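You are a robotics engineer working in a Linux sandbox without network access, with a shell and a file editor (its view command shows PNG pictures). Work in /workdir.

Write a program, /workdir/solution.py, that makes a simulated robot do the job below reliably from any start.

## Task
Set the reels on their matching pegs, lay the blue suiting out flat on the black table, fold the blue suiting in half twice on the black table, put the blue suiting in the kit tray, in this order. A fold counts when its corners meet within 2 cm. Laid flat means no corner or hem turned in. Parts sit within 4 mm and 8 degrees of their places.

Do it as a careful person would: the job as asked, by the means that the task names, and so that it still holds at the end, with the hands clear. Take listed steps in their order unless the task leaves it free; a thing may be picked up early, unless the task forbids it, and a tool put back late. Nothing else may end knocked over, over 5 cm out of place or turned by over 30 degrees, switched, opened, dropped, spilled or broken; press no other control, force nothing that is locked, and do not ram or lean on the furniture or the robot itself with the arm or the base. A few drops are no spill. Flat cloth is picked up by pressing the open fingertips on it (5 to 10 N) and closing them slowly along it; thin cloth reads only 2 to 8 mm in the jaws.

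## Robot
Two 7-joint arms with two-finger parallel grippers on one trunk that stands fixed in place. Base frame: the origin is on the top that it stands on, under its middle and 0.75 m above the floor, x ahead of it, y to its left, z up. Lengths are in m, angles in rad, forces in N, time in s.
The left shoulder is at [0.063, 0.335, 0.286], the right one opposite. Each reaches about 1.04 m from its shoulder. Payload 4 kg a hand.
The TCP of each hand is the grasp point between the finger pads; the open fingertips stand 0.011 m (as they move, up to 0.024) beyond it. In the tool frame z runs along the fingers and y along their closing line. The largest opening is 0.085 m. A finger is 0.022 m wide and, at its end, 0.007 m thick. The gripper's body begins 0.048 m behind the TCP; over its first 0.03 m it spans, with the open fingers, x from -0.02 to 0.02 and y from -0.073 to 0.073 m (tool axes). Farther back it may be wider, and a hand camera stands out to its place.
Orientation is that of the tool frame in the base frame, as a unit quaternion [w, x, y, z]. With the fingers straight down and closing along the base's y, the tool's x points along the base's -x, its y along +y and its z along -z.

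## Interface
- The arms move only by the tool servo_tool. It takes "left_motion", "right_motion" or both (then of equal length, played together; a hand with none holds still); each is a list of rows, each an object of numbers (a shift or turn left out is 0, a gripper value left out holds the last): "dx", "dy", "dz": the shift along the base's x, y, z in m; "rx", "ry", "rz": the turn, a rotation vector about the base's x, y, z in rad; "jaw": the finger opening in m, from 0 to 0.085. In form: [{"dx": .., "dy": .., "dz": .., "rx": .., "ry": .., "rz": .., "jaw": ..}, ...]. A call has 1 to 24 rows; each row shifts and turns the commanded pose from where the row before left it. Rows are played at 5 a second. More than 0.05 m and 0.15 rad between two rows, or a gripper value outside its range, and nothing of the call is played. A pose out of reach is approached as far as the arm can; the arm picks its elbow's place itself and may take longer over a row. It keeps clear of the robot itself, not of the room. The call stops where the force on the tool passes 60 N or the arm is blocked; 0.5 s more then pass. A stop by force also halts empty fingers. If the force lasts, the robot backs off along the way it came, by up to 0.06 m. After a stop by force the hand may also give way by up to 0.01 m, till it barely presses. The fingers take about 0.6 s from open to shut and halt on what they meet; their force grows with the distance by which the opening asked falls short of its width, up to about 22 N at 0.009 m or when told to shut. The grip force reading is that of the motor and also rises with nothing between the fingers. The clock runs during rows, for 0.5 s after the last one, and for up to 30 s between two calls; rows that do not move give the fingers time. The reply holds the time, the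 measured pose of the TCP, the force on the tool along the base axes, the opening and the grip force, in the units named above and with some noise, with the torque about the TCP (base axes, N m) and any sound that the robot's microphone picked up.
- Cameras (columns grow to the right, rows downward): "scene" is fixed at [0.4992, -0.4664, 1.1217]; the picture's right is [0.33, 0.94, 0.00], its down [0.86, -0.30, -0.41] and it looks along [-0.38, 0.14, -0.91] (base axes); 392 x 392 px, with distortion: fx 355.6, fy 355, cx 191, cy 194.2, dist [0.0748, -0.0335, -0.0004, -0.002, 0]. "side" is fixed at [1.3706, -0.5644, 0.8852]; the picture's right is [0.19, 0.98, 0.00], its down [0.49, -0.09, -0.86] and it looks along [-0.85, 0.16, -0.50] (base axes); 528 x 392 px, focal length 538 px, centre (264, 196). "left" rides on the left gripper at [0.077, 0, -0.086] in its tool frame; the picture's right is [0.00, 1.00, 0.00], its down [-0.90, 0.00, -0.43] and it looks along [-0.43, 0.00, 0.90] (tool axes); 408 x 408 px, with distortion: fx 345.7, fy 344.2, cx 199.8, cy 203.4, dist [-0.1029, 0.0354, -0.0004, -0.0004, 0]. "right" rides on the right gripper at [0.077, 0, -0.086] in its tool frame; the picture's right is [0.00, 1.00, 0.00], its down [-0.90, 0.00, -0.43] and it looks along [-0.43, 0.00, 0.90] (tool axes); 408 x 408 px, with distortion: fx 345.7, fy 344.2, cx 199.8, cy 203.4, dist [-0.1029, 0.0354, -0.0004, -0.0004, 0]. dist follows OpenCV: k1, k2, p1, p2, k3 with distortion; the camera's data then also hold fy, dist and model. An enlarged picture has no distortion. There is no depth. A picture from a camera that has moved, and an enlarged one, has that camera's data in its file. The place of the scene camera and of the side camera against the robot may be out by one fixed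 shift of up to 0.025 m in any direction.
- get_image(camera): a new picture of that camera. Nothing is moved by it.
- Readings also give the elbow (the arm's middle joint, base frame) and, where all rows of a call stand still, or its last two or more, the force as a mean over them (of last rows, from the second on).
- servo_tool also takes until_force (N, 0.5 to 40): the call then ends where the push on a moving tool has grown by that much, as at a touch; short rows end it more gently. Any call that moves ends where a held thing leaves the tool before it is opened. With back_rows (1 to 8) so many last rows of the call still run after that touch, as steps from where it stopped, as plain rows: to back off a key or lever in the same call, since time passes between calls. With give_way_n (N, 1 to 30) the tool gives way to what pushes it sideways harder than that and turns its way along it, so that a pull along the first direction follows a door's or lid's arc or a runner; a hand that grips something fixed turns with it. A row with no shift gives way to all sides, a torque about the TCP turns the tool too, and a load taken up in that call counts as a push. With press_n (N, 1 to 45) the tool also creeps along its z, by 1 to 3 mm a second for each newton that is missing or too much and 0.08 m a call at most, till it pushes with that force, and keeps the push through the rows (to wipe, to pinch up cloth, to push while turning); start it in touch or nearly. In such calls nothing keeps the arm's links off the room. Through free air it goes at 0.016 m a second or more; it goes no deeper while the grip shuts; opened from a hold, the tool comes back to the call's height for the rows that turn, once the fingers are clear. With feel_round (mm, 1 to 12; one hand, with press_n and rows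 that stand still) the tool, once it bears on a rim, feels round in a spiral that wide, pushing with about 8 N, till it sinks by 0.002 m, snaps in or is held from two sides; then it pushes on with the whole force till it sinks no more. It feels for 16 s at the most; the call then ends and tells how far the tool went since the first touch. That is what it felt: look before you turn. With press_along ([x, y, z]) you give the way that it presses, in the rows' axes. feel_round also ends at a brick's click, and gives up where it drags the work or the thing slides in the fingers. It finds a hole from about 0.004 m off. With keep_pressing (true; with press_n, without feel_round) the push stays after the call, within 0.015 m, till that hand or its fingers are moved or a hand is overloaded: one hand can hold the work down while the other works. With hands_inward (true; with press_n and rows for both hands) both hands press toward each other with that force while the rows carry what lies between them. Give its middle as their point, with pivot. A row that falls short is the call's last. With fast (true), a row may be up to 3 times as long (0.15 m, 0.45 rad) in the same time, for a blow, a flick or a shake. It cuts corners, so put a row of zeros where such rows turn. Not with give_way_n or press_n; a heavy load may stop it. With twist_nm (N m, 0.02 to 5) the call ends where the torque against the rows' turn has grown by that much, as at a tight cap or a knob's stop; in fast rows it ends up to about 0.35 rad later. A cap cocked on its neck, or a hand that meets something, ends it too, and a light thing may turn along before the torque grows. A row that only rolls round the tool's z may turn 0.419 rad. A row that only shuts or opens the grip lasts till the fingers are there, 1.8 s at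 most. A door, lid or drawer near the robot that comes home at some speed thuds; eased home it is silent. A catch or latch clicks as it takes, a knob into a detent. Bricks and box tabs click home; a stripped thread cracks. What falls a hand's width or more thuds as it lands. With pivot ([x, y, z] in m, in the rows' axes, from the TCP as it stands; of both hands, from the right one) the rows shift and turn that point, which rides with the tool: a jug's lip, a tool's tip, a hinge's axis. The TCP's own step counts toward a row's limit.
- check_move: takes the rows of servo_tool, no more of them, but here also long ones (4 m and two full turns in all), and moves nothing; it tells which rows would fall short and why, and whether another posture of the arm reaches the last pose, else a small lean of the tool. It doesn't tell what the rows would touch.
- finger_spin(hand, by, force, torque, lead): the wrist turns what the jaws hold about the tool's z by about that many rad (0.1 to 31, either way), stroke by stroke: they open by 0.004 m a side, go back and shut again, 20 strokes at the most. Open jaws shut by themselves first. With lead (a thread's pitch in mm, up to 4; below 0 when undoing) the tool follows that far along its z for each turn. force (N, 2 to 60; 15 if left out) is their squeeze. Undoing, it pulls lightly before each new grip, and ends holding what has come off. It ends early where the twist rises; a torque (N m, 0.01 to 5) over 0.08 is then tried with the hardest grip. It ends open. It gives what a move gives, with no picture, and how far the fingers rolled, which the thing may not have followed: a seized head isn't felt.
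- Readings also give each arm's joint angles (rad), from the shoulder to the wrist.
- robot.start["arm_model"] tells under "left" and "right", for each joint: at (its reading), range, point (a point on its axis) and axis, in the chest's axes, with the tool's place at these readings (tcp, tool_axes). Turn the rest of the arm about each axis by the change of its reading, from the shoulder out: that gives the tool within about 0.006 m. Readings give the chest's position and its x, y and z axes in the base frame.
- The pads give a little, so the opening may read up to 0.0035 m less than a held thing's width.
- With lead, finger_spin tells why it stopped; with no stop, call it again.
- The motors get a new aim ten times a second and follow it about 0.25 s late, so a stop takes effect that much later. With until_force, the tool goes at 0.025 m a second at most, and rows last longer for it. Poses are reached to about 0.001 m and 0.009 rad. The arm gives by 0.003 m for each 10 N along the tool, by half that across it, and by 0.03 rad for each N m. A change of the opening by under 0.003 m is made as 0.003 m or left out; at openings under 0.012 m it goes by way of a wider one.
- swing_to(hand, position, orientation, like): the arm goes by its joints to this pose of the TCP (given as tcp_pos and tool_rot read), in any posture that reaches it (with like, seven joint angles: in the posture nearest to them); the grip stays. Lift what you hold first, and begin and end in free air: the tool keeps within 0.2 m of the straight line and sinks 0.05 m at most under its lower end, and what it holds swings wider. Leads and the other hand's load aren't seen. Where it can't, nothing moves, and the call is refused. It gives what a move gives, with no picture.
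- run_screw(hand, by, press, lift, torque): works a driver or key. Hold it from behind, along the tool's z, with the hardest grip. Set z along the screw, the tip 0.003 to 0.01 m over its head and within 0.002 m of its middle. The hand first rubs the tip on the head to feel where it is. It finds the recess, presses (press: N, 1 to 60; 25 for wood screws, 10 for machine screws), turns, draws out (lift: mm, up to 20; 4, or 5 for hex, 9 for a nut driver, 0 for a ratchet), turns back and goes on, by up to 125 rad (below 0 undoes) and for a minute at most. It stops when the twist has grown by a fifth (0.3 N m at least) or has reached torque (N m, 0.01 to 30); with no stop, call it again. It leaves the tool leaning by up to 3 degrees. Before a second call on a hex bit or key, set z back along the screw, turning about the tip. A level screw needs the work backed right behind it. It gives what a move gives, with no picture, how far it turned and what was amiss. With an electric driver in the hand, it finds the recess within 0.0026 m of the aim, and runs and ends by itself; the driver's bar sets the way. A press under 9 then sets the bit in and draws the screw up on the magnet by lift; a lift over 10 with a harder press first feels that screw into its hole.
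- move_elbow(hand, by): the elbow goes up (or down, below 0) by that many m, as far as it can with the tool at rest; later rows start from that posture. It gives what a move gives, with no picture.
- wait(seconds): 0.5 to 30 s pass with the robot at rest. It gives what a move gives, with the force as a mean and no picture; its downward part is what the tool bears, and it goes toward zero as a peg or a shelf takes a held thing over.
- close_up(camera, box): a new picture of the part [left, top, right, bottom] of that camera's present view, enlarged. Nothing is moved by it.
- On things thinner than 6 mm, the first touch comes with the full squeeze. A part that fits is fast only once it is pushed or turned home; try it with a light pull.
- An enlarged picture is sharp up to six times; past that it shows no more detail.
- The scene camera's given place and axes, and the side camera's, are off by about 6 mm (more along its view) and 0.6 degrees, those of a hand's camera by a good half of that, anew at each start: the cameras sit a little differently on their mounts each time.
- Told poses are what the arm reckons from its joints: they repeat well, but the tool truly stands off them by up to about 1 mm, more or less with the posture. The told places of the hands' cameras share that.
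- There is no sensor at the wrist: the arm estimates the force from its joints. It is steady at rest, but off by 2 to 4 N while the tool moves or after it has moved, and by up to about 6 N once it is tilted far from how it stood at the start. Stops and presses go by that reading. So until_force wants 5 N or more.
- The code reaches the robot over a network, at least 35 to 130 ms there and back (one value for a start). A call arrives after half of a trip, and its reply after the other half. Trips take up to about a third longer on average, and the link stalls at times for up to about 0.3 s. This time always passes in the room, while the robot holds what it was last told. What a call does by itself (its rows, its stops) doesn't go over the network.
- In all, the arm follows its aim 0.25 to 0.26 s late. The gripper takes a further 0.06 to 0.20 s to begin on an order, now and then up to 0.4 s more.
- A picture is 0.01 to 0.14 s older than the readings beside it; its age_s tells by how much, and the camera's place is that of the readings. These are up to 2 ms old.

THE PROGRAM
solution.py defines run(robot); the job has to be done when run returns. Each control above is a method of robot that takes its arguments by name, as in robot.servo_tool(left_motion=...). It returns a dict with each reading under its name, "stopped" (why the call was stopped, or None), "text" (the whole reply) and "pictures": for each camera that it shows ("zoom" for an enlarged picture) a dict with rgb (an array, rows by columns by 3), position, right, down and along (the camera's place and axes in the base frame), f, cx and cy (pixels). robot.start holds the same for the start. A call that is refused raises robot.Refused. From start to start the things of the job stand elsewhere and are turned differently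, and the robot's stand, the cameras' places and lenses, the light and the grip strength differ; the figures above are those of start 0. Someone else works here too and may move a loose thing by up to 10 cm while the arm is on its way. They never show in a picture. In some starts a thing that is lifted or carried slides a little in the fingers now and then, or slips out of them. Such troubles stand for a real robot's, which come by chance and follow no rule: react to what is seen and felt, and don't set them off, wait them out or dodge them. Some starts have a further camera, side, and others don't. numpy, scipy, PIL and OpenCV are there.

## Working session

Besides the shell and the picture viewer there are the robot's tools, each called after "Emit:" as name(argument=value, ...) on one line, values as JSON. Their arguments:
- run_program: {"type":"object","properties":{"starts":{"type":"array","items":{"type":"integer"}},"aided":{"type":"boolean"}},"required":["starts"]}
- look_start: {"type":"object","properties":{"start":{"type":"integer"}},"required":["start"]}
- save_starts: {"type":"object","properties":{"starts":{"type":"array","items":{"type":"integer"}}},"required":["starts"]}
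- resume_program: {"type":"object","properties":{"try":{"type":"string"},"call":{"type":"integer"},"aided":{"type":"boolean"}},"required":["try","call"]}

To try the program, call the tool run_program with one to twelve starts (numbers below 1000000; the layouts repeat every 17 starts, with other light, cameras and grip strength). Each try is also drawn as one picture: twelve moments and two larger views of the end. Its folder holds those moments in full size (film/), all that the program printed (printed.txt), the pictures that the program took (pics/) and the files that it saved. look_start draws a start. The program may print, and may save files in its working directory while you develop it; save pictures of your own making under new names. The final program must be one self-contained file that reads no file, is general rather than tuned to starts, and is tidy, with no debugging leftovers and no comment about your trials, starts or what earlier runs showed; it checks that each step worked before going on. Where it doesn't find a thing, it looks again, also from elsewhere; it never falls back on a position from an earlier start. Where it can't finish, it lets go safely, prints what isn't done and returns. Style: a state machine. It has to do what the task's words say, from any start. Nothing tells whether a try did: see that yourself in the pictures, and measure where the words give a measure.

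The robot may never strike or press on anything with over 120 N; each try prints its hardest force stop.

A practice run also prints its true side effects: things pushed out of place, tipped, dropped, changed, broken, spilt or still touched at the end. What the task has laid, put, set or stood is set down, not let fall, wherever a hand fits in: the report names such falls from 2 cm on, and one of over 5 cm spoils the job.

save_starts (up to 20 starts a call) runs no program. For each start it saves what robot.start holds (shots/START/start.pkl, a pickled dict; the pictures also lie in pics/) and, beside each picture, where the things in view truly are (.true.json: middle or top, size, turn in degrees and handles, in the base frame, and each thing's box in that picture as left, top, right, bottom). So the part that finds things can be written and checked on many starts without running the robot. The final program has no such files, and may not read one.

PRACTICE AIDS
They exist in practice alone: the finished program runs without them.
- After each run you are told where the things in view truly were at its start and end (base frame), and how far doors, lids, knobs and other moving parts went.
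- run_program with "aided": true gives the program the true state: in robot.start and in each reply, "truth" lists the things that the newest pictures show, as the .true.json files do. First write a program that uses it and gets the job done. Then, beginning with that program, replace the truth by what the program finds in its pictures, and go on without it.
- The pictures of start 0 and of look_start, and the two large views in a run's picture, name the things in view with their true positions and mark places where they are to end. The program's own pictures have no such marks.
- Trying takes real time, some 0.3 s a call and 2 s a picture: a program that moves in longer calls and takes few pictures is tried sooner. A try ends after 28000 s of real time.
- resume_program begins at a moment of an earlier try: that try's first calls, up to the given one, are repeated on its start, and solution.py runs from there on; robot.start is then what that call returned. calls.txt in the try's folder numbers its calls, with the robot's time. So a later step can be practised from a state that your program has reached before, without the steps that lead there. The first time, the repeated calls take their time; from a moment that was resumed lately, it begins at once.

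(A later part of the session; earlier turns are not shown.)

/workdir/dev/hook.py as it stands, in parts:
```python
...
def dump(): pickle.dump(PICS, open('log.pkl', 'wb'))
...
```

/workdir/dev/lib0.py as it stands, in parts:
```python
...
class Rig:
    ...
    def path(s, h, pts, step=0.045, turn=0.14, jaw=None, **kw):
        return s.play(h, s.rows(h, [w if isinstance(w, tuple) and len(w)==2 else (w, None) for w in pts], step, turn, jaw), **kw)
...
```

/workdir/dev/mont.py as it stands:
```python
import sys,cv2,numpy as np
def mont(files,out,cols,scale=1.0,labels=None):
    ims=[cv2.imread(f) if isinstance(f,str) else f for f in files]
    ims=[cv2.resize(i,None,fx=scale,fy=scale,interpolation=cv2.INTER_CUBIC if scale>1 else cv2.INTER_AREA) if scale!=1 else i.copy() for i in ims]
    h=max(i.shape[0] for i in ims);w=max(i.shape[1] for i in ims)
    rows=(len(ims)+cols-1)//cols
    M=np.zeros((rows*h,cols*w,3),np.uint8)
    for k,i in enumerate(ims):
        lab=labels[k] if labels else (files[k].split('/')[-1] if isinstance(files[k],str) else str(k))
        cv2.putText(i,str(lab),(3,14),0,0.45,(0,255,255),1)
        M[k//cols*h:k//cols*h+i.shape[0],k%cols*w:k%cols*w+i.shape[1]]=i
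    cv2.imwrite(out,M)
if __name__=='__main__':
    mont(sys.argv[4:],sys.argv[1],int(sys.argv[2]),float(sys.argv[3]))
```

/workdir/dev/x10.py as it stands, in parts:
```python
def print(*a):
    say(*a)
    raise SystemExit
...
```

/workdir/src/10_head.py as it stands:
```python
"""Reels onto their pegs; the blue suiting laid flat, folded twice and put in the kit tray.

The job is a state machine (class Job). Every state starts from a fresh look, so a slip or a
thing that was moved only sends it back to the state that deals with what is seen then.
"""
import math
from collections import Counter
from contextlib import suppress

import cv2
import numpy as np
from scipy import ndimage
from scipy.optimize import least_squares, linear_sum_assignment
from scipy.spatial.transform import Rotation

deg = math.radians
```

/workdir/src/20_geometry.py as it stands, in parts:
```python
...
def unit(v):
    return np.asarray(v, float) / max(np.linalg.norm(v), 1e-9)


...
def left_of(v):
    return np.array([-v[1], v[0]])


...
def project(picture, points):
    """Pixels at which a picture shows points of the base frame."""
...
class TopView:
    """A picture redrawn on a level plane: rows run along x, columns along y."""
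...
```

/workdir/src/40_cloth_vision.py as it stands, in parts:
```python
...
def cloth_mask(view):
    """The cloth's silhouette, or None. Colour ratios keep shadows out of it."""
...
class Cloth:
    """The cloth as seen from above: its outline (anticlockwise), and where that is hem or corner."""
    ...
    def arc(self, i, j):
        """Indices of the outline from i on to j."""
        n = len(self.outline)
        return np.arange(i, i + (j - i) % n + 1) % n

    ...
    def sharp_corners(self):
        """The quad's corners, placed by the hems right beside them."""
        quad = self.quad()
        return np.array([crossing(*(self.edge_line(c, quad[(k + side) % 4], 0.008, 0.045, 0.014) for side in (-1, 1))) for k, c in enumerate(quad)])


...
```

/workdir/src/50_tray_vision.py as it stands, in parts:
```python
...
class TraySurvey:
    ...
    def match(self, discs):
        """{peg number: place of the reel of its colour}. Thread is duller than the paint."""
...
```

View /workdir/view/a.png

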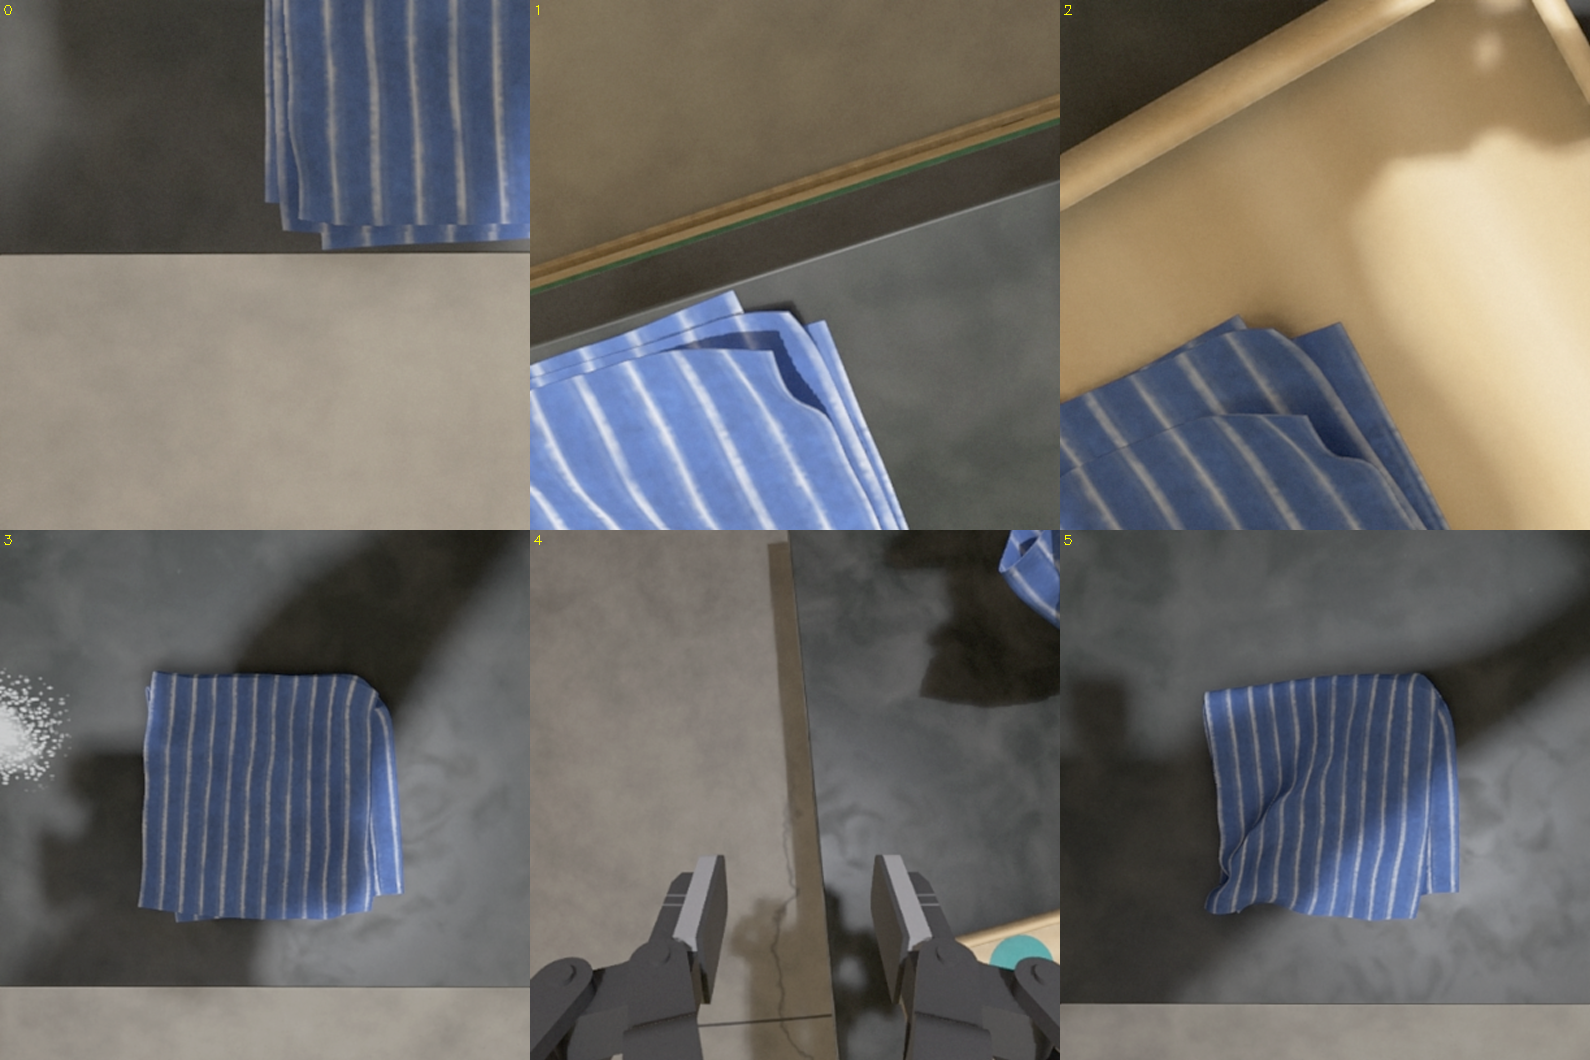

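```bash
cd /workdir; cat > dev/mesh1.py <<'E'
import pickle,glob,numpy as np,sys
sys.path.insert(0,'/workdir/dev')
exec(''.join(open(f).read() for f in ['/workdir/src/10_head.py','/workdir/src/20_geometry.py','/workdir/src/40_cloth_vision.py']))
specs=[];profs=[];S=[]
for r in sorted(glob.glob('runs/0[234]*/log.pkl')):
    try: L=pickle.load(open(r,'rb'))
    except Exception: continue
    for k,e in enumerate(L):
        if not isinstance(e,dict) or not e.get('truth') or 'pic' not in e: continue
        t=[t for t in e['truth'] if t.get('name')=='blue suiting']
        if not t or t[0].get('lies_open',0)<0.975: continue
        C=np.array(t[0]['own_corners'])
        if C[:,2].min()<-0.002: continue
        S.append((r,k,C,e['pic']))
print(len(S))
pickle.dump(S,open('/tmp/flat.pkl','wb'))
for r,k,C,p in S:
    s=np.linalg.norm((np.roll(C,-1,0)-C)[:,:2],axis=1)*1000
    if C[:,2].max()>0.006: print(r[5:17],k,np.round(s).astype(int),np.round(C[:,2]*1000).astype(int))
A=np.concatenate([np.linalg.norm((np.roll(C,-1,0)-C),axis=1)*1000 for r,k,C,p in S if C[:,2].max()<0.003])
print(np.percentile(A,[10,50,75,90,97,100]))
E
python3 dev/mesh1.py | awk '!seen[$1 $3 $4 $5]++' | tail -40
```

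```text
106
030_start3/l 5 [286 298 292 294] [8 0 1 0]
030_start7/l 8 [293 292 286 293] [9 1 0 0]
031_start2/l 3 [292 285 295 292] [7 1 0 0]
031_start7/l 4 [292 277 287 292] [3 0 6 8]
031_start9/l 14 [289 289 293 282] [0 9 6 0]
034_start2/l 0 [292 285 295 292] [7 1 0 0]
035_start2/l 0 [292 285 295 292] [7 1 0 0]
036_start2/l 0 [292 285 295 292] [7 1 0 0]
037_start308 7 [291 290 293 292] [10  0  0  0]
037_start309 7 [293 296 290 288] [0 0 1 8]
037_start311 11 [292 294 292 285] [5 1 4 8]
039_start403 31 [286 292 287 281] [ 1 11  0  4]
039_start410 20 [288 294 292 286] [ 0  0 11  0]
039_start411 22 [295 292 292 289] [0 0 8 0]
042_start422 14 [289 297 291 288] [ 0  0  0 13]
042_start423 5 [293 294 286 286] [ 5  0  0 11]
042_start426 8 [294 290 287 283] [ 0  0  2 12]
042_start432 4 [292 293 292 275] [ 0  0  3 15]
[286.34245232 291.         293.72647823 295.26322072 296.10242821
 297.06228303]
```

```bash
cd /workdir; cat > dev/mesh2.py <<'E'
import pickle,numpy as np,sys
exec(''.join(open(f).read() for f in ['/workdir/src/10_head.py','/workdir/src/20_geometry.py','/workdir/src/40_cloth_vision.py']))
from scipy.signal import hilbert
S=pickle.load(open('/tmp/flat.pkl','rb')); seen=set(); P=[];Q=[];R=[]
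N=300
for r,k,C,p in S:
    key=tuple(np.round(C[:,:2]*200).astype(int).ravel())+(round(p['position'][0],2),)
    if key in seen: continue
    seen.add(key)
    v=TopView(p,C[:,:2].mean(0),0.46); m=cloth_mask(v)
    if m is None: continue
    c=Cloth(v,m)
    if c.cut_off: continue
    q=c.sharp_corners(); o=c.outline
    idx=[int(np.argmin(np.linalg.norm(o-x,axis=1))) for x in q]
    E=[]
    for a in range(4):
        l=o[c.arc(idx[a],idx[(a+1)%4])]; l=np.vstack([q[a],l[4:-4],q[(a+1)%4]])
        s=np.linspace(0,1,len(l)); d=unit(q[(a+1)%4]-q[a]); t=(l-q[a])@d/np.linalg.norm(q[(a+1)%4]-q[a]); w=(l-q[a])@left_of(d)
        f=np.polyfit(t,w,6); tt=(np.arange(N)+.5)/N
        E.append(q[a]+tt[:,None]*(q[(a+1)%4]-q[a])+np.polyval(f,tt)[:,None]*left_of(d))
    u=tt[:,None,None]; w=tt[None,:,None]
    G=(1-w)*E[0][:,None]+w*E[2][::-1][:,None]+(1-u)*E[3][::-1][None]+u*E[1][None]-((1-u)*(1-w)*q[0]+u*(1-w)*q[1]+u*w*q[2]+(1-u)*w*q[3])
    uv=project(p,np.dstack([G,np.zeros((N,N))])).astype(np.float32)
    I=np.log(cv2.remap(p['rgb'][...,0].astype(np.float32),uv[...,0],uv[...,1],cv2.INTER_CUBIC).clip(1)+8)
    if np.abs(np.diff(I,axis=0)).mean()<np.abs(np.diff(I,axis=1)).mean(): I=I.T   # stripes run along axis 1
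    H=I-ndimage.gaussian_filter1d(I,6,axis=0)
    F=np.abs(np.fft.rfft(H,n=N*10,axis=0)).mean(1); f0=(100+np.argmax(F[100:300]))/10
    Z=ndimage.gaussian_filter1d((H*np.cos(2*np.pi*f0*tt)[:,None]),10,axis=0)+1j*ndimage.gaussian_filter1d((H*np.sin(2*np.pi*f0*tt)[:,None]),10,axis=0)
    dZ=Z[:,3:]*np.conj(Z[:,:-3]); slope=np.angle(dZ[15:-15].mean(0))
    cur=np.gradient(ndimage.gaussian_filter1d(slope,1.5))
    sl=np.angle(ndimage.gaussian_filter1d(dZ.real,1.5,axis=1)+1j*ndimage.gaussian_filter1d(dZ.imag,1.5,axis=1))
    Q.append(np.median(np.abs(np.gradient(sl,axis=1))[15:-15],axis=0))
    B=ndimage.gaussian_filter(I,(8,1.5)); R.append(np.median(np.abs(np.gradient(np.gradient(B,axis=1),axis=1))[15:-15],axis=0))
    P.append(cur); print(round(f0,1),end=' ')
print(len(P))
for name,A in (('cur2',np.array(P)**2),('absq',np.array(Q)),('shade',np.array(R))):
    A=A[:,12:-12]; A=A/np.median(A,axis=1,keepdims=True); A=np.sqrt(A); A=A-ndimage.gaussian_filter1d(A,12,axis=1)
    x=(np.arange(A.shape[1])+12+(2.0 if name!='shade' else .5))/N
    print(name,[(n,round(float((A*np.cos(2*np.pi*n*x)).mean()*1000),1)) for n in range(10,33)])
E
python3 dev/mesh2.py
```

```text
22.9 22.8 22.8 23.0 22.8 23.0 22.8 22.9 22.8 22.8 22.8 22.8 22.8 22.8 22.7 22.8 22.8 22.8 22.9 22.7 22.8 22.7 22.8 22.7 22.8 22.9 22.7 22.9 22.7 22.8 22.7 22.9 23.0 22.8 22.7 22.7 22.7 22.8 22.7 22.8 22.7 22.8 22.7 22.8 22.7 22.8 22.7 22.9 22.8 22.9 22.9 22.8 22.7 22.8 22.7 22.8 22.7 22.8 22.8 22.8 22.7 22.8 22.7 22.7 22.7 22.7 66
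cur2 [(10, 16.6), (11, 32.9), (12, -29.8), (13, -17.3), (14, -61.7), (15, 10.3), (16, 39.2), (17, 53.5), (18, -11.1), (19, -5.0), (20, 8.2), (21, -45.0), (22, 0.2), (23, -22.7), (24, 29.8), (25, 17.8), (26, -4.0), (27, -15.7), (28, -7.7), (29, 9.7), (30, 6.6), (31, -1.1), (32, 36.4)]
absq [(10, -1.8), (11, 7.8), (12, -7.4), (13, -3.2), (14, -9.2), (15, 5.1), (16, 5.7), (17, 4.5), (18, -0.6), (19, 1.3), (20, -2.6), (21, -2.7), (22, 0.6), (23, -2.0), (24, 4.9), (25, -1.1), (26, 2.6), (27, -4.6), (28, -1.7), (29, 3.7), (30, 1.1), (31, -2.1), (32, 2.0)]
shade [(10, -7.1), (11, -5.6), (12, 6.4), (13, -1.0), (14, -9.4), (15, 3.8), (16, 1.1), (17, -14.2), (18, 10.5), (19, 7.3), (20, 12.0), (21, -3.2), (22, -3.3), (23, -6.7), (24, 5.7), (25, 1.2), (26, -10.3), (27, 3.6), (28, 5.2), (29, -6.6), (30, 0.1), (31, 1.7), (32, -1.1)]
```

```bash
cd /workdir; cat >> dev/mesh2.py <<'E'
pickle.dump((P,Q,R),open('/tmp/pq.pkl','wb'))
im=np.full((900,1500,3),255,np.uint8)
def plot(y,y0,sc,col=(0,0,0)):
    cv2.polylines(im,[np.stack([(np.arange(len(y))+2)*5,y0-y*sc],1).astype(np.int32)],False,col)
A=np.abs(np.array(P)); m=A.mean(0); plot(m/m[20:-20].mean(),200,100); plot((m+m[::-1])/2/m[20:-20].mean(),200,100,(0,0,255))
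o=np.argsort(-A[:,20:-20].max(1))
for j,i in enumerate(o[2:12]): s=np.cumsum(P[i]); plot((s-np.median(s))/np.ptp(s[15:-15]),280+j*62,70,(200*(j%2),0,0))
for k in range(0,31): cv2.line(im,(k*50,0),(k*50,8),(0,0,0))
cv2.imwrite('view/a.png',im)
E
python3 dev/mesh2.py >/dev/null
```

```text
(no output)
```

View /workdir/view/a.png

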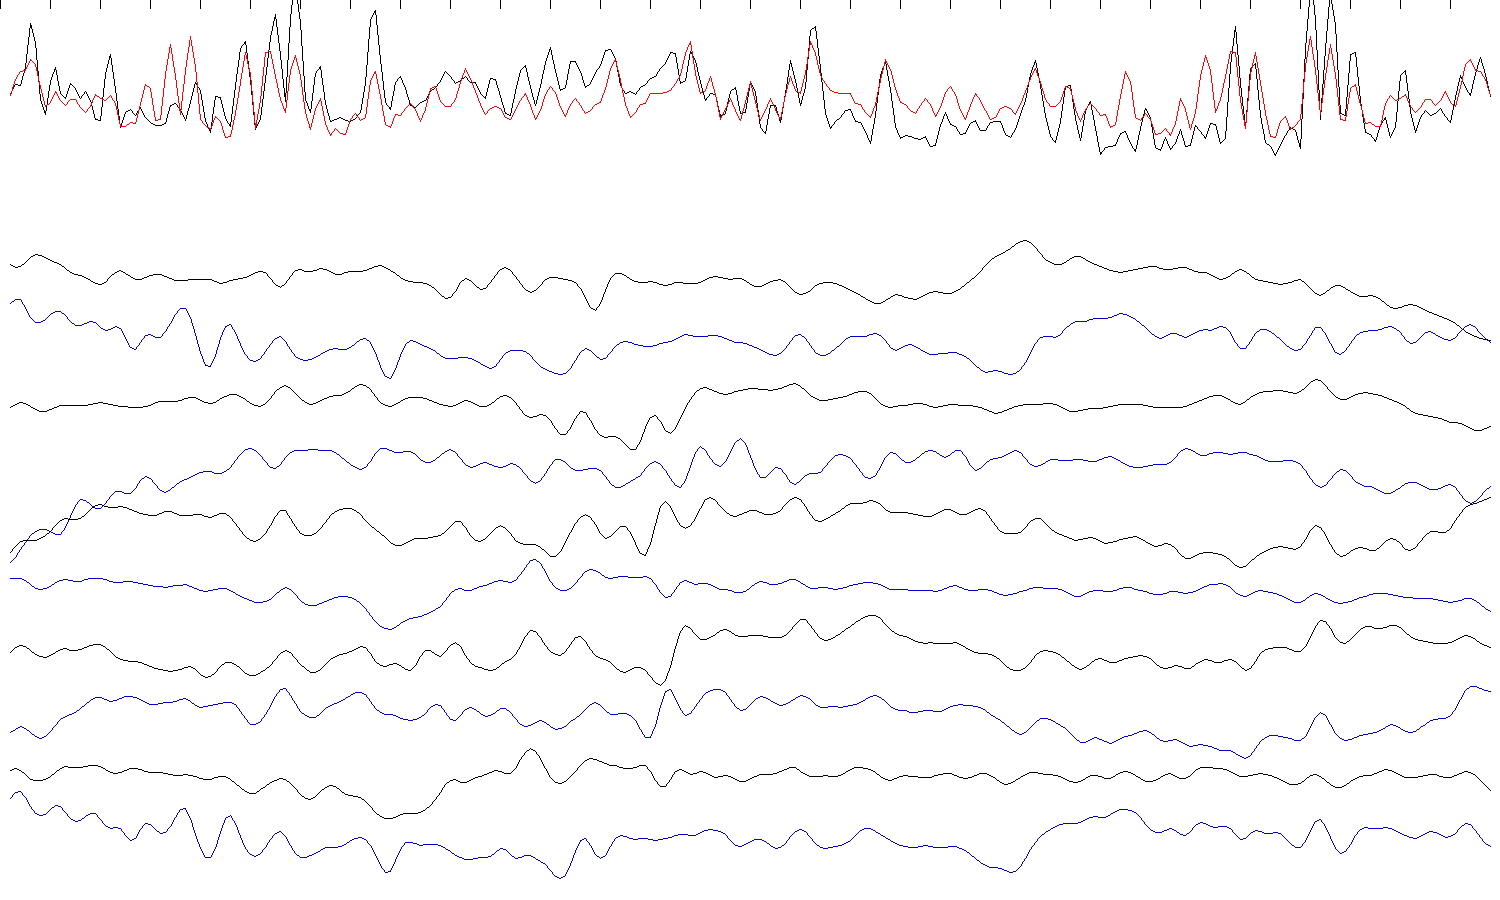

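```bash
cd /workdir; for s in 424 425 431 422; do echo "=== $s"; cat runs/042_start$s/printed.txt | head -12; grep -v '^look\|^  pin\|^  slid' runs/042_start$s/log.txt | cut -c1-150 | head -40; done; head -5 runs/042_start424/calls.txt | cut -c1-300
```

```text
=== 424
spread: stopped in row 17 (left hand): the held thing left the tool; the commanded pose is now the measured one
spread: the left hand fell short of its pose
spread: the left hand fell short of its pose
draw_back: too little of the suiting lies on the table
pull_open: the right hand fell short of its pose
draw_back: too little of the suiting lies on the table
not done: set the reels on their pegs; lay the suiting flat; fold it twice; put it in the tray
variant lean 1 order 1
  quad [0.202, 0.194, 0.202, 0.136] [0.047, 0.013, 0.026] area 0.345 margin 0.124
  pull [0.0018]
  quad [0.192, 0.238, 0.29, 0.262] [0.021, 0.005, 0.077] area 0.642 margin 0.039
  pair score 0.471 hem 0.93 [1.0, 0.9] False best 0.471 left [0.1, -0.53] [66.0, 38.0]
  quad [0.192, 0.148, 0.242, 0.178] [0.067, 0.008, 0.007] area 0.328 margin 0.086
  pull [0.0024]
  quad [0.216, 0.253, 0.238, 0.256] [0.036, 0.012, 0.058] area 0.627 margin 0.023
  pair score 0.4 hem 0.86 [1.0, 1.0] False best 0.4 left [0.146, -0.469] [74.0, 22.0]
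  spread [0.0021, 0.0018] span 0.245 False t 109.1
  quad [0.161, 0.278, 0.134, 0.298] [0.018, 0.02, 0.021] area 0.467 margin 0.052
  pair score 0.516 hem 0.93 [0.9, 1.0] True best 0.516 left [0.195, -0.44] [82.0, 22.0]
  spread [0.0088, 0.0021] span 0.267 False t 140.1
  quad [0.154, 0.282, 0.11, 0.274] [0.016, 0.017, 0.085] area 0.389 margin 0.067
  pair score 0.375 hem 0.74 [0.6, 0.0] False best 0.375 left [0.267, -0.46] [82.0, 22.0]
  spread [0.0024, 0.0024] span 0.247 False t 172.6
  quad [0.157, 0.164, 0.097, 0.225] [0.023, 0.004, 0.082] area 0.218 margin 0.073
  untwist right [-2.68, -0.38, -1.58, 1.44, -0.11, 1.83, -2.04] [-0.62, 0.09, -0.07, 1.46, 0.17, 1.84, -2.56]
  quad [0.156, 0.154, 0.096, 0.23] [0.023, 0.005, 0.07] area 0.218 margin 0.072
  pair score 0.194 hem 0.31 [0.0, 0.6] False best 0.194 left [0.202, -0.443] [90.0, 22.0]
  spread [0.0073, 0.0091] span 0.256 False t 238.5
  quad [0.135, 0.123, 0.166, 0.126] [0.03, 0.007, 0.037] area 0.184 margin 0.044
  pull [0.0024]
  quad [0.261, 0.157, 0.093, 0.333] [0.081, 0.011, 0.235] area 0.275 margin 0.035
  pair score 0.248 hem 0.7 [0.5, 0.1] False best 0.248 left [0.254, -0.555] [82.0, 46.0]
  spread [0.0021, 0.0021] span 0.117 False t 305.8
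  back False [-0.069, 0.0]
  quad [0.204, 0.244, 0.247, 0.199] [0.035, 0.003, 0.013] area 0.535 margin -0.017
  pair score 0.256 hem 0.6 [1.0, 0.0] False best 0.256 left [0.177, -0.461] [90.0, 22.0]
  spread [0.0024, 0.0021] span 0.185 False t 351.5
  back False [-0.084, 0.0]
  quad [0.289, 0.247, 0.301, 0.248] [0.029, 0.002, 0.011] area 0.817 margin -0.034
  pair score 0.451 hem 0.93 [1.0, 1.0] False best 0.451 left [0.12, -0.557] [74.0, 38.0]
{'judge_spread': 12, 'pull_open': 4, 'spread': 8, 'recover': 6, 'draw_back': 4} 381.2
=== 425
pull_open: the right hand fell short of its pose
spread: stopped in row 3 (left hand): the held thing left the tool; the commanded pose is now the measured one
not done: set the reels on their pegs; lay the suiting flat; fold it twice; put it in the tray
variant lean 0 order 0
  quad [0.19, 0.193, 0.181, 0.17] [0.042, 0.017, 0.038] area 0.326 margin 0.03
  pull [0.002]
  quad [0.397, 0.289, 0.159, 0.413] [0.242, 0.007, 0.33] area 0.461 margin 0.057
  pair score 0.337 hem 0.7 [0.0, 0.8] False best 0.337 left [0.279, -0.461] [90.0, 22.0]
  spread [0.0015, 0.0024] span 0.225 False t 49.1
  back False [-0.073, 0.0]
  quad [0.286, 0.283, 0.295, 0.297] [0.062, 0.003, 0.017] area 0.896 margin -0.028
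  pair score 0.522 hem 0.94 [1.0, 1.0] True best 0.525 left [0.111, -0.519] [66.0, 38.0]
  spread [0.0015, 0.0015] span 0.241 True t 92.1
  back True [-0.093, 0.022]
  quad [0.278, 0.293, 0.293, 0.292] [0.006, 0.002, 0.006] area 0.947 margin 0.03
  pair score 0.765 hem 0.95 [1.0, 1.0] False best 0.765 left [0.288, -0.455] [98.0, 22.0]
  spread [0.0015, 0.0015] span 0.264 False t 137.3
  back True [-0.1, 0.028]
  quad [0.277, 0.293, 0.296, 0.291] [0.004, 0.004, 0.002] area 0.955 margin 0.028
  pair score 0.513 hem 0.93 [1.0, 1.0] True best 0.513 left [0.301, -0.468] [90.0, 30.0]
  spread [0.0015, 0.002] span 0.256 True t 182.5
  back True [-0.099, 0.024]
  quad [0.276, 0.295, 0.296, 0.29] [0.005, 0.004, 0.006] area 0.954 margin 0.028
  pair score 0.767 hem 0.94 [1.0, 1.0] False best 0.767 left [0.297, -0.464] [90.0, 30.0]
  spread [0.0015, 0.0015] span 0.264 False t 230.0
  back True [-0.097, 0.016]
  quad [0.277, 0.295, 0.292, 0.289] [0.004, 0.004, 0.0] area 0.948 margin 0.022
  quad [0.277, 0.294, 0.291, 0.289] [0.004, 0.005, 0.002] area 0.946 margin 0.022
  pair score 0.521 hem 0.94 [1.0, 1.0] True best 0.521 left [0.314, -0.479] [90.0, 30.0]
  quad [0.171, 0.265, 0.167, 0.148] [0.038, 0.013, 0.115] area 0.306 margin 0.075
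  pull [0.0024]
  quad [0.182, 0.221, 0.095, 0.33] [0.03, 0.007, 0.022] area 0.371 margin 0.025
  pair score 0.27 hem 0.26 [0.2, 1.0] False best 0.27 left [0.295, -0.442] [66.0, 30.0]
  spread [0.0084, 0.002] span 0.319 False t 343.4
  back False [-0.157, 0.0]
  quad [0.268, 0.338, 0.225, 0.037] [0.008, 0.03, 0.045] area 0.439 margin 0.068
  pair score 0.256 hem 0.34 [0.0, 0.6] False best 0.401 left [0.262, -0.505] [66.0, 38.0]
  spread [0.002, 0.002] span 0.186 False t 388.5
{'judge_spread': 11, 'pull_open': 3, 'spread': 8, 'draw_back': 7, 'recover': 2} 397.3
=== 431
not done: set the reels on their pegs; lay the suiting flat; fold it twice; put it in the tray
variant lean 0 order 0
  untwist right [-0.36, 0.44, 1.05, 1.17, -0.09, 1.8, -1.78] [-0.94, 0.33, 0.04, 1.15, 0.24, 1.82, -2.13]
  quad [0.19, 0.174, 0.173, 0.164] [0.025, 0.018, 0.027] area 0.336 margin 0.204
  pull [0.0015]
  quad [0.225, 0.3, 0.284, 0.291] [0.038, 0.007, 0.052] area 0.835 margin 0.039
  pair score 0.52 hem 0.94 [1.0, 1.0] True best 0.52 left [0.08, -0.502] [50.0, 38.0]
  spread [0.0015, 0.0015] span 0.239 True t 48.6
  back False [-0.091, 0.0]
  quad [0.294, 0.288, 0.297, 0.296] [0.045, 0.004, 0.006] area 0.96 margin -0.011
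  pair score 0.396 hem 0.95 [0.0, 1.0] False best 0.396 left [0.11, -0.52] [66.0, 38.0]
  spread [0.0015, 0.0015] span 0.202 False t 96.7
  back False [-0.076, 0.0]
  quad [0.302, 0.235, 0.272, 0.223] [0.011, 0.007, 0.025] area 0.743 margin -0.044
  pair score 0.402 hem 0.91 [0.8, 1.0] False best 0.402 left [0.177, -0.464] [74.0, 22.0]
  spread [0.0024, 0.0015] span 0.183 False t 142.3
  back False [-0.075, 0.0]
  quad [0.303, 0.222, 0.264, 0.255] [0.039, 0.011, 0.002] area 0.737 margin -0.034
  pair score 0.348 hem 0.73 [0.1, 1.0] False best 0.348 left [0.197, -0.463] [66.0, 22.0]
  spread [0.002, 0.0015] span 0.213 False t 189.2
  back False [-0.072, 0.0]
  quad [0.302, 0.243, 0.272, 0.248] [0.024, 0.006, 0.004] area 0.792 margin -0.03
  pair score 0.445 hem 0.94 [0.9, 1.0] False best 0.445 left [0.172, -0.464] [74.0, 22.0]
  spread [0.0084, 0.002] span 0.207 False t 233.8
  back False [-0.059, 0.0]
  quad [0.3, 0.258, 0.274, 0.256] [0.044, 0.012, 0.01] area 0.81 margin -0.029
  pull [0.002]
  quad [0.157, 0.158, 0.162, 0.229] [0.027, 0.013, 0.084] area 0.288 margin 0.017
  pair score 0.245 hem 0.43 [0.9, 0.9] False best 0.261 left [0.297, -0.463] [82.0, 30.0]
  spread [0.0029, 0.0015] span 0.22 False t 306.8
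  back False [-0.09, 0.0]
  quad [0.267, 0.297, 0.294, 0.184] [0.013, 0.05, 0.088] area 0.765 margin -0.024
  pair score 0.41 hem 0.87 [0.7, 1.0] False best 0.41 left [0.163, -0.49] [74.0, 30.0]
  spread [0.0015, 0.0015] span 0.205 False t 354.7
  back False [-0.103, 0.0]
{'judge_spread': 10, 'pull_open': 2, 'spread': 7, 'draw_back': 7} 380.1
=== 422
fold_square: the left hand fell short of its pose
spread: the left hand fell short of its pose
not done: fold it twice; put it in the tray
variant lean 0 order 1
  quad [0.205, 0.161, 0.129, 0.143] [0.019, 0.012, 0.049] area 0.274 margin 0.019
  missed ['right']
  pull [0.002]
  quad [0.18, 0.251, 0.155, 0.242] [0.038, 0.008, 0.027] area 0.441 margin 0.013
  pair score 0.367 hem 0.76 [0.0, 1.0] False best 0.367 left [0.303, -0.423] [90.0, 22.0]
  spread [0.002, 0.0015] span 0.259 False t 57.4
  back True [-0.149, -0.049]
  quad [0.296, 0.289, 0.288, 0.295] [0.005, 0.002, 0.002] area 0.973 margin 0.026
  FLAT
   T flat [[5, -749, 0], [295, -799, 0], [344, -516, 2], [58, -458, 0]] open 1.0 top 0.006 seen-true [[3, 0], [-4, -3], [3, 0], [2, -2]]
fold 79.4 0.0 31.0 [0.0015, 0.0015] 107.3
   T pinched [[27, -754, 0], [274, -805, 0], [332, -517, 2], [74, -464, 0]] open 0.89 top 0.025 
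  untwist right [0.03, 0.7, 1.89, 1.37, -0.4, 1.89, -1.38] [-1.07, 0.21, -0.26, 1.33, 0.28, 1.81, -2.29]
  quad [0.111, 0.299, 0.056, 0.288] [0.009, 0.015, 0.0] area 0.28 margin 0.128
  pull [0.0036]
  quad [0.129, 0.274, 0.087, 0.289] [0.018, 0.018, 0.001] area 0.326 margin 0.021
  pair score 0.426 hem 0.7 [0.7, 1.0] False best 0.426 left [0.307, -0.452] [66.0, 30.0]
  spread [0.002, 0.002] span 0.264 False t 162.5
  back False [-0.165, 0.0]
  quad [0.137, 0.274, 0.183, 0.295] [0.064, 0.024, 0.053] area 0.466 margin 0.049
  pair score 0.364 hem 0.8 [1.0, 1.0] False best 0.364 left [0.124, -0.549] [74.0, 38.0]
  spread [0.0015, 0.002] span 0.303 False t 219.4
  quad [0.103, 0.293, 0.21, 0.135] [0.02, 0.017, 0.066] area 0.317 margin 0.068
  pull [0.0015]
  quad [0.221, 0.245, 0.292, 0.281] [0.173, 0.007, 0.158] area 0.469 margin 0.022
  pair score 0.376 hem 0.84 [0.1, 1.0] False best 0.376 left [0.303, -0.467] [90.0, 30.0]
  spread [0.0015, 0.0015] span 0.213 False t 273.1
  back False [-0.059, 0.0]
  quad [0.299, 0.285, 0.292, 0.286] [0.01, 0.004, 0.003] area 0.958 margin -0.014
  pair score 0.51 hem 0.94 [1.0, 1.0] True best 0.51 left [0.124, -0.453] [50.0, 22.0]
  spread [0.002, 0.0015] span 0.238 True t 317.5
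  back True [-0.079, -0.002]
  quad [0.298, 0.287, 0.297, 0.29] [0.005, 0.003, 0.01] area 0.975 margin 0.006
  FLAT
  untwist right [0.07, -0.46, 0.98, 1.7, 0.16, 1.5, 0.82] [-0.91, -0.16, 0.5, 1.69, -0.21, 1.52, 1.33]
   T flat [[68, -758, 0], [365, -745, 0], [357, -456, 0], [69, -467, 13]] open 1.0 top 0.013 seen-true [[1, 1], [-2, 1], [-1, -6], [-2, 2]]
fold 90.8 0.0 31.0 [0.002, 0.0015] 369.3
   T pinched [[96, -764, 0], [349, -740, 0], [325, -444, 0], [85, -470, 13]] open 0.85 top 0.025 
   T hang [[348, -715, 60], [400, -684, 38], [364, -396, 72], [351, -428, 46]] open 0.16 top 0.183 R [52, 31, -22] L [13, 32, 26]
1 4.2 s servo_tool
2 6.3 s servo_tool
3 6.5 s close_up
4 8.5 s servo_tool
5 8.6 s close_up
```

```bash
cd /workdir; python3 dev/tc.py 12 0.52 042 422,424,425,431
```

```text
(no output)
```

View /workdir/view/a.png

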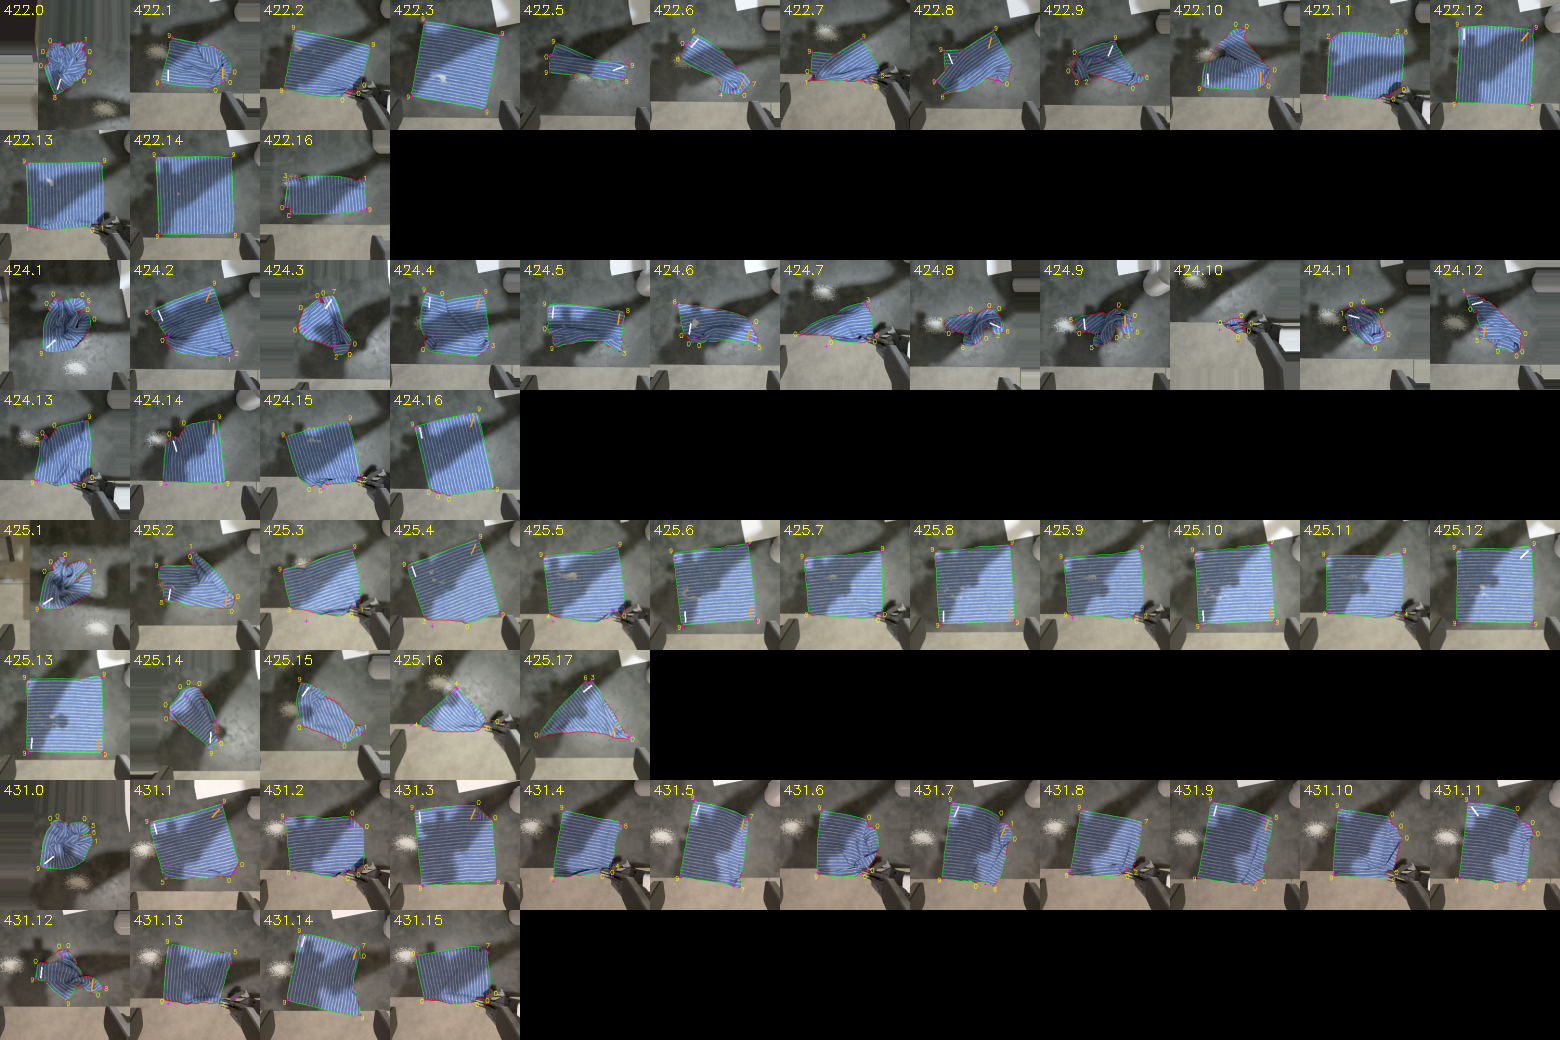

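```bash
cd /workdir; python3 - <<'E'
import re,glob,ast,numpy as np
P=set()
for f in glob.glob('runs/0[234]*/log.txt'):
    for l in open(f):
        m=re.match(r'look \d+ open (\S+) top (\S+) (\[\[.*\]\])',l)
        if m and m.group(1)!='None' and float(m.group(1))>0.7:
            for p in ast.literal_eval(m.group(3)):
                if p[0]>364 and p[2]<3: P.add((p[0]-370,p[2]))
P=sorted(P,key=lambda p:np.hypot(max(p[0],0),p[1]))
print(len(P)); print(P)
E
python3 -c "
import json
d=json.load(open('start0/pics/000_scene.true.json')) if __import__('os').path.exists('start0/pics/000_scene.true.json') else json.load(open('shots/0/pics/000_side.true.json'))
for t in d if isinstance(d,list) else d.get('things',d): print(t)
"
```

```text
201
[(-2, 0), (-1, 0), (0, 0), (-4, 0), (-3, 0), (-5, 0), (-4, 1), (1, 0), (-1, 1), (-2, 1), (0, 1), (0, 2), (2, 0), (2, 1), (3, 0), (3, 1), (4, 0), (4, 1), (5, 0), (6, 0), (7, 0), (8, 0), (8, 2), (9, 0), (9, 2), (10, 0), (11, 1), (12, 0), (12, -1), (13, 0), (14, 0), (10, -10), (15, 0), (16, 0), (16, -1), (16, -3), (12, -12), (17, -1), (18, 0), (18, 1), (18, 2), (19, 1), (18, -7), (20, 0), (20, -2), (20, -4), (21, -5), (20, -9), (17, -14), (21, -7), (22, -7), (19, -14), (24, 2), (22, -11), (24, -6), (26, 0), (26, -1), (22, -14), (25, -10), (26, -9), (28, 0), (28, -4), (24, -15), (10, -28), (26, -15), (27, -14), (31, 1), (22, -22), (19, -27), (30, -14), (20, -27), (31, -13), (34, -4), (20, -28), (22, -27), (24, -26), (28, -23), (24, -28), (32, -20), (17, -34), (23, -31), (31, -24), (38, -10), (6, -39), (31, -25), (35, -20), (26, -31), (37, -20), (40, -15), (29, -32), (14, -41), (17, -41), (16, -42), (48, -2), (20, -44), (26, -41), (17, -47), (30, -41), (30, -42), (17, -49), (28, -44), (15, -50), (25, -46), (22, -48), (31, -43), (46, -28),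 (3, -55), (47, -29), (52, -19), (52, -20), (49, -27), (21, -52), (10, -56), (24, -52), (30, -49), (3, -58), (7, -58), (14, -57), (40, -43), (10, -58), (15, -57), (24, -54), (19, -56), (6, -59), (48, -35), (41, -43), (14, -58), (31, -51), (44, -41), (34, -50), (29, -54), (13, -60), (52, -33), (19, -59), (40, -49), (50, -39), (35, -54), (14, -63), (27, -59), (26, -61), (56, -36), (29, -60), (28, -61), (28, -62), (8, -69), (10, -69), (23, -66), (17, -68), (29, -65), (37, -61), (51, -51), (42, -59), (30, -66), (45, -57), (18, -71), (55, -49), (42, -61), (13, -73), (29, -69), (54, -53), (39, -65), (24, -72), (53, -55), (53, -56), (62, -47), (27, -73), (26, -74), (23, -76), (47, -64), (23, -77), (37, -74), (31, -77), (19, -81), (29, -79), (57, -63), (23, -82), (15, -85), (10, -86), (23, -84), (57, -68), (33, -83), (32, -84), (23, -87), (33, -84), (22, -88), (19, -89), (43, -81), (25, -89), (50, -78), (25, -90), (12, -93), (41, -86), (55, -78), (32, -90), (53, -80), (63, -82), (27, -100), (39, -104), (53, -98), (19, -110), (47, -103)]
{'name': 'kit tray', 'centre': [0.19, -0.056, 0.02], 'size': [0.23, 0.29, 0.04], 'yaw': -4.0, 'tilt': 0, 'foot_top_z': [0.0, 0.04], 'box': [299, 213, 421, 273]}
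{'name': 'cream thread reel', 'centre': [0.235, -0.129, 0.031], 'size': [0.035, 0.035, 0.052], 'yaw': -4.0, 'tilt': 0, 'foot_top_z': [0.005, 0.057], 'box': [330, 236, 344, 259]}
{'name': 'teal thread reel', 'centre': [0.131, -0.114, 0.031], 'size': [0.035, 0.035, 0.052], 'yaw': -4.0, 'tilt': 0, 'foot_top_z': [0.005, 0.057], 'box': [325, 215, 338, 237]}
{'name': 'orange thread reel', 'centre': [0.149, -0.033, 0.031], 'size': [0.035, 0.035, 0.052], 'yaw': -4.0, 'tilt': 0, 'foot_top_z': [0.005, 0.057], 'box': [353, 216, 367, 238]}
{'name': 'purple thread reel', 'centre': [0.246, -0.048, 0.031], 'size': [0.035, 0.035, 0.052], 'yaw': -4.0, 'tilt': 0, 'foot_top_z': [0.005, 0.057], 'box': [360, 235, 375, 258]}
{'name': 'blue suiting', 'centre': [0.043, -0.79, 0.013], 'corners': [[-0.051, -0.813, 0.018], [0.137, -0.892, 0.0], [0.11, -0.731, 0.016], [-0.028, -0.708, 0.0]], 'top_z': 0.048, 'own_corners': [[-0.052, -0.8, 0.0], [-0.028, -0.708, 0.0], [0.006, -0.696, 0.003], [0.137, -0.892, 0.0]], 'lies_open': 0.33, 'box': [51, 221, 128, 270]}
{'name': 'black table', 'top': [-0.057, -0.129, 0.0], 'size': [1.583, 0.855], 'yaw': 90.0}
{'name': 'kit tray', 'top': [0.188, -0.086, 0.005], 'size': [0.22, 0.219], 'yaw': -4.0}
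```

View /workdir/start0/pics/000_side.png

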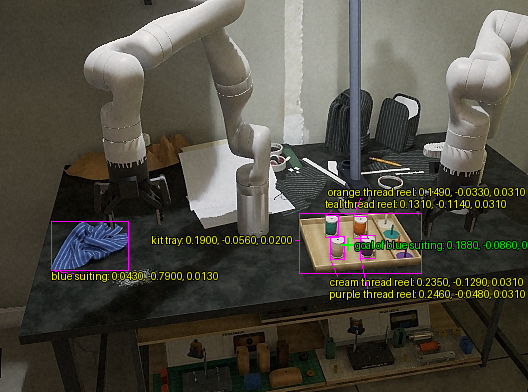

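```bash
cd /workdir
cat > dev/ik.py <<'E'
import pickle,numpy as np
exec(''.join(open(f).read() for f in ['/workdir/src/10_head.py','/workdir/src/20_geometry.py']))
S=pickle.load(open('/workdir/shots/0/start.pkl','rb')); M=S['arm_model']; CH=np.array(S['chest position'])
def fk(h,q,all=False):
    m=M[h]; R=np.eye(3); t=np.zeros(3); pts=[]
    for a,p,ax,qq in zip(m['at'],m['point'],m['axis'],q):
        p=np.array(p); pts.append(R@p+t+CH); r=Rotation.from_rotvec(unit(ax)*(qq-a)).as_matrix()
        t=R@(p-r@p)+t; R=R@r
    T=R@np.array(m['tcp'])+t+CH; A=R@np.array(m['tool_axes']).T
    return (T,A,pts) if all else (T,A)
def ik(h,pos,A,q0=None,tries=6,seed=0):
    rg=np.array([r if r else [-9,9] for r in M[h]['range']],float); best=None; rs=np.random.RandomState(seed)
    for k in range(tries):
        s=np.array(M[h]['at'] if q0 is None else q0,float)+(rs.randn(7)*0.7 if k else 0); s=np.clip(s,rg[:,0]+.06,rg[:,1]-.06)
        def f(q):
            T,R=fk(h,q); return np.r_[T-pos,0.2*Rotation.from_matrix(R@A.T).as_rotvec(),0.0005*q[2]]
        r=least_squares(f,s,bounds=(rg[:,0]+.05,rg[:,1]-.05),max_nfev=60)
        e=np.linalg.norm(r.fun[:6])
        if best is None or e<best[0]-1e-4: best=(e,r.x)
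        if e<1e-3: break
    return best
if __name__=='__main__':
    for h in M: print(h,M[h])
    print(fk('right',M['right']['at']))
E
python3 dev/ik.py
```

```text
left {'at': [0.52011, 0.73129, -0.22358, 0.88977, 0.14818, 1.5324, 2.44887], 'range': [[-3.05433, 3.05433], [-2.19911, 2.19911], [-3.05433, 3.05433], [0.03491, 2.53073], [-3.05433, 3.05433], [-2.04204, 2.04204], [-3.05433, 3.05433]], 'point': [[0.06, 0.33, -0.1283], [0.0627, 0.3347, 0.0], [0.1878, 0.2704, 0.1566], [0.3057, 0.1957, 0.3142], [0.4619, 0.0577, 0.3074], [0.5432, -0.0101, 0.3034], [0.5432, -0.0104, 0.136]], 'axis': [[0.0, 0.0, -1.0], [0.4969, 0.8678, 0.0], [0.5795, -0.3318, 0.7444], [0.6278, 0.7642, -0.1481], [0.7686, -0.6386, -0.0372], [0.6391, 0.7691, -0.0005], [0.0006, -0.0011, -1.0]], 'slides': [False, False, False, False, False, False, False], 'tcp': [0.5432, -0.0106, -0.0061], 'tool_axes': [[-1.0, 0.0007, -0.0006], [0.0007, 1.0, -0.0011], [0.0006, -0.0011, -1.0]]}
right {'at': [-0.60545, 0.37664, 0.16616, 1.43676, -0.06248, 1.33221, -2.36684], 'range': [[-3.05433, 3.05433], [-2.19911, 2.19911], [-3.05433, 3.05433], [0.03491, 2.53073], [-3.05433, 3.05433], [-2.04204, 2.04204], [-3.05433, 3.05433]], 'point': [[0.06, -0.33, -0.1283], [0.0569, -0.3344, 0.0], [0.1169, -0.3837, 0.1957], [0.1849, -0.4231, 0.3909], [0.334, -0.5602, 0.3415], [0.4077, -0.6322, 0.3166], [0.408, -0.6322, 0.1491]], 'axis': [[0.0, 0.0, 1.0], [0.5691, 0.8222, 0.0], [-0.3024, 0.2093, -0.9299], [0.6878, 0.7234, -0.0608], [-0.6944, 0.6801, 0.2352], [0.6997, 0.7145, -0.0001], [-0.0007, 0.0009, 1.0]], 'slides': [False, False, False, False, False, False, False], 'tcp': [0.4081, -0.6323, 0.0071], 'tool_axes': [[-1.0, 0.0002, -0.0007], [0.0002, 1.0, -0.0009], [0.0007, -0.0009, -1.0]]}
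(array([ 0.408 , -0.6323,  0.293 ]), array([[-1.e+00,  2.e-04,  7.e-04],
       [ 2.e-04,  1.e+00, -9.e-04],
       [-7.e-04, -9.e-04, -1.e+00]]))
```

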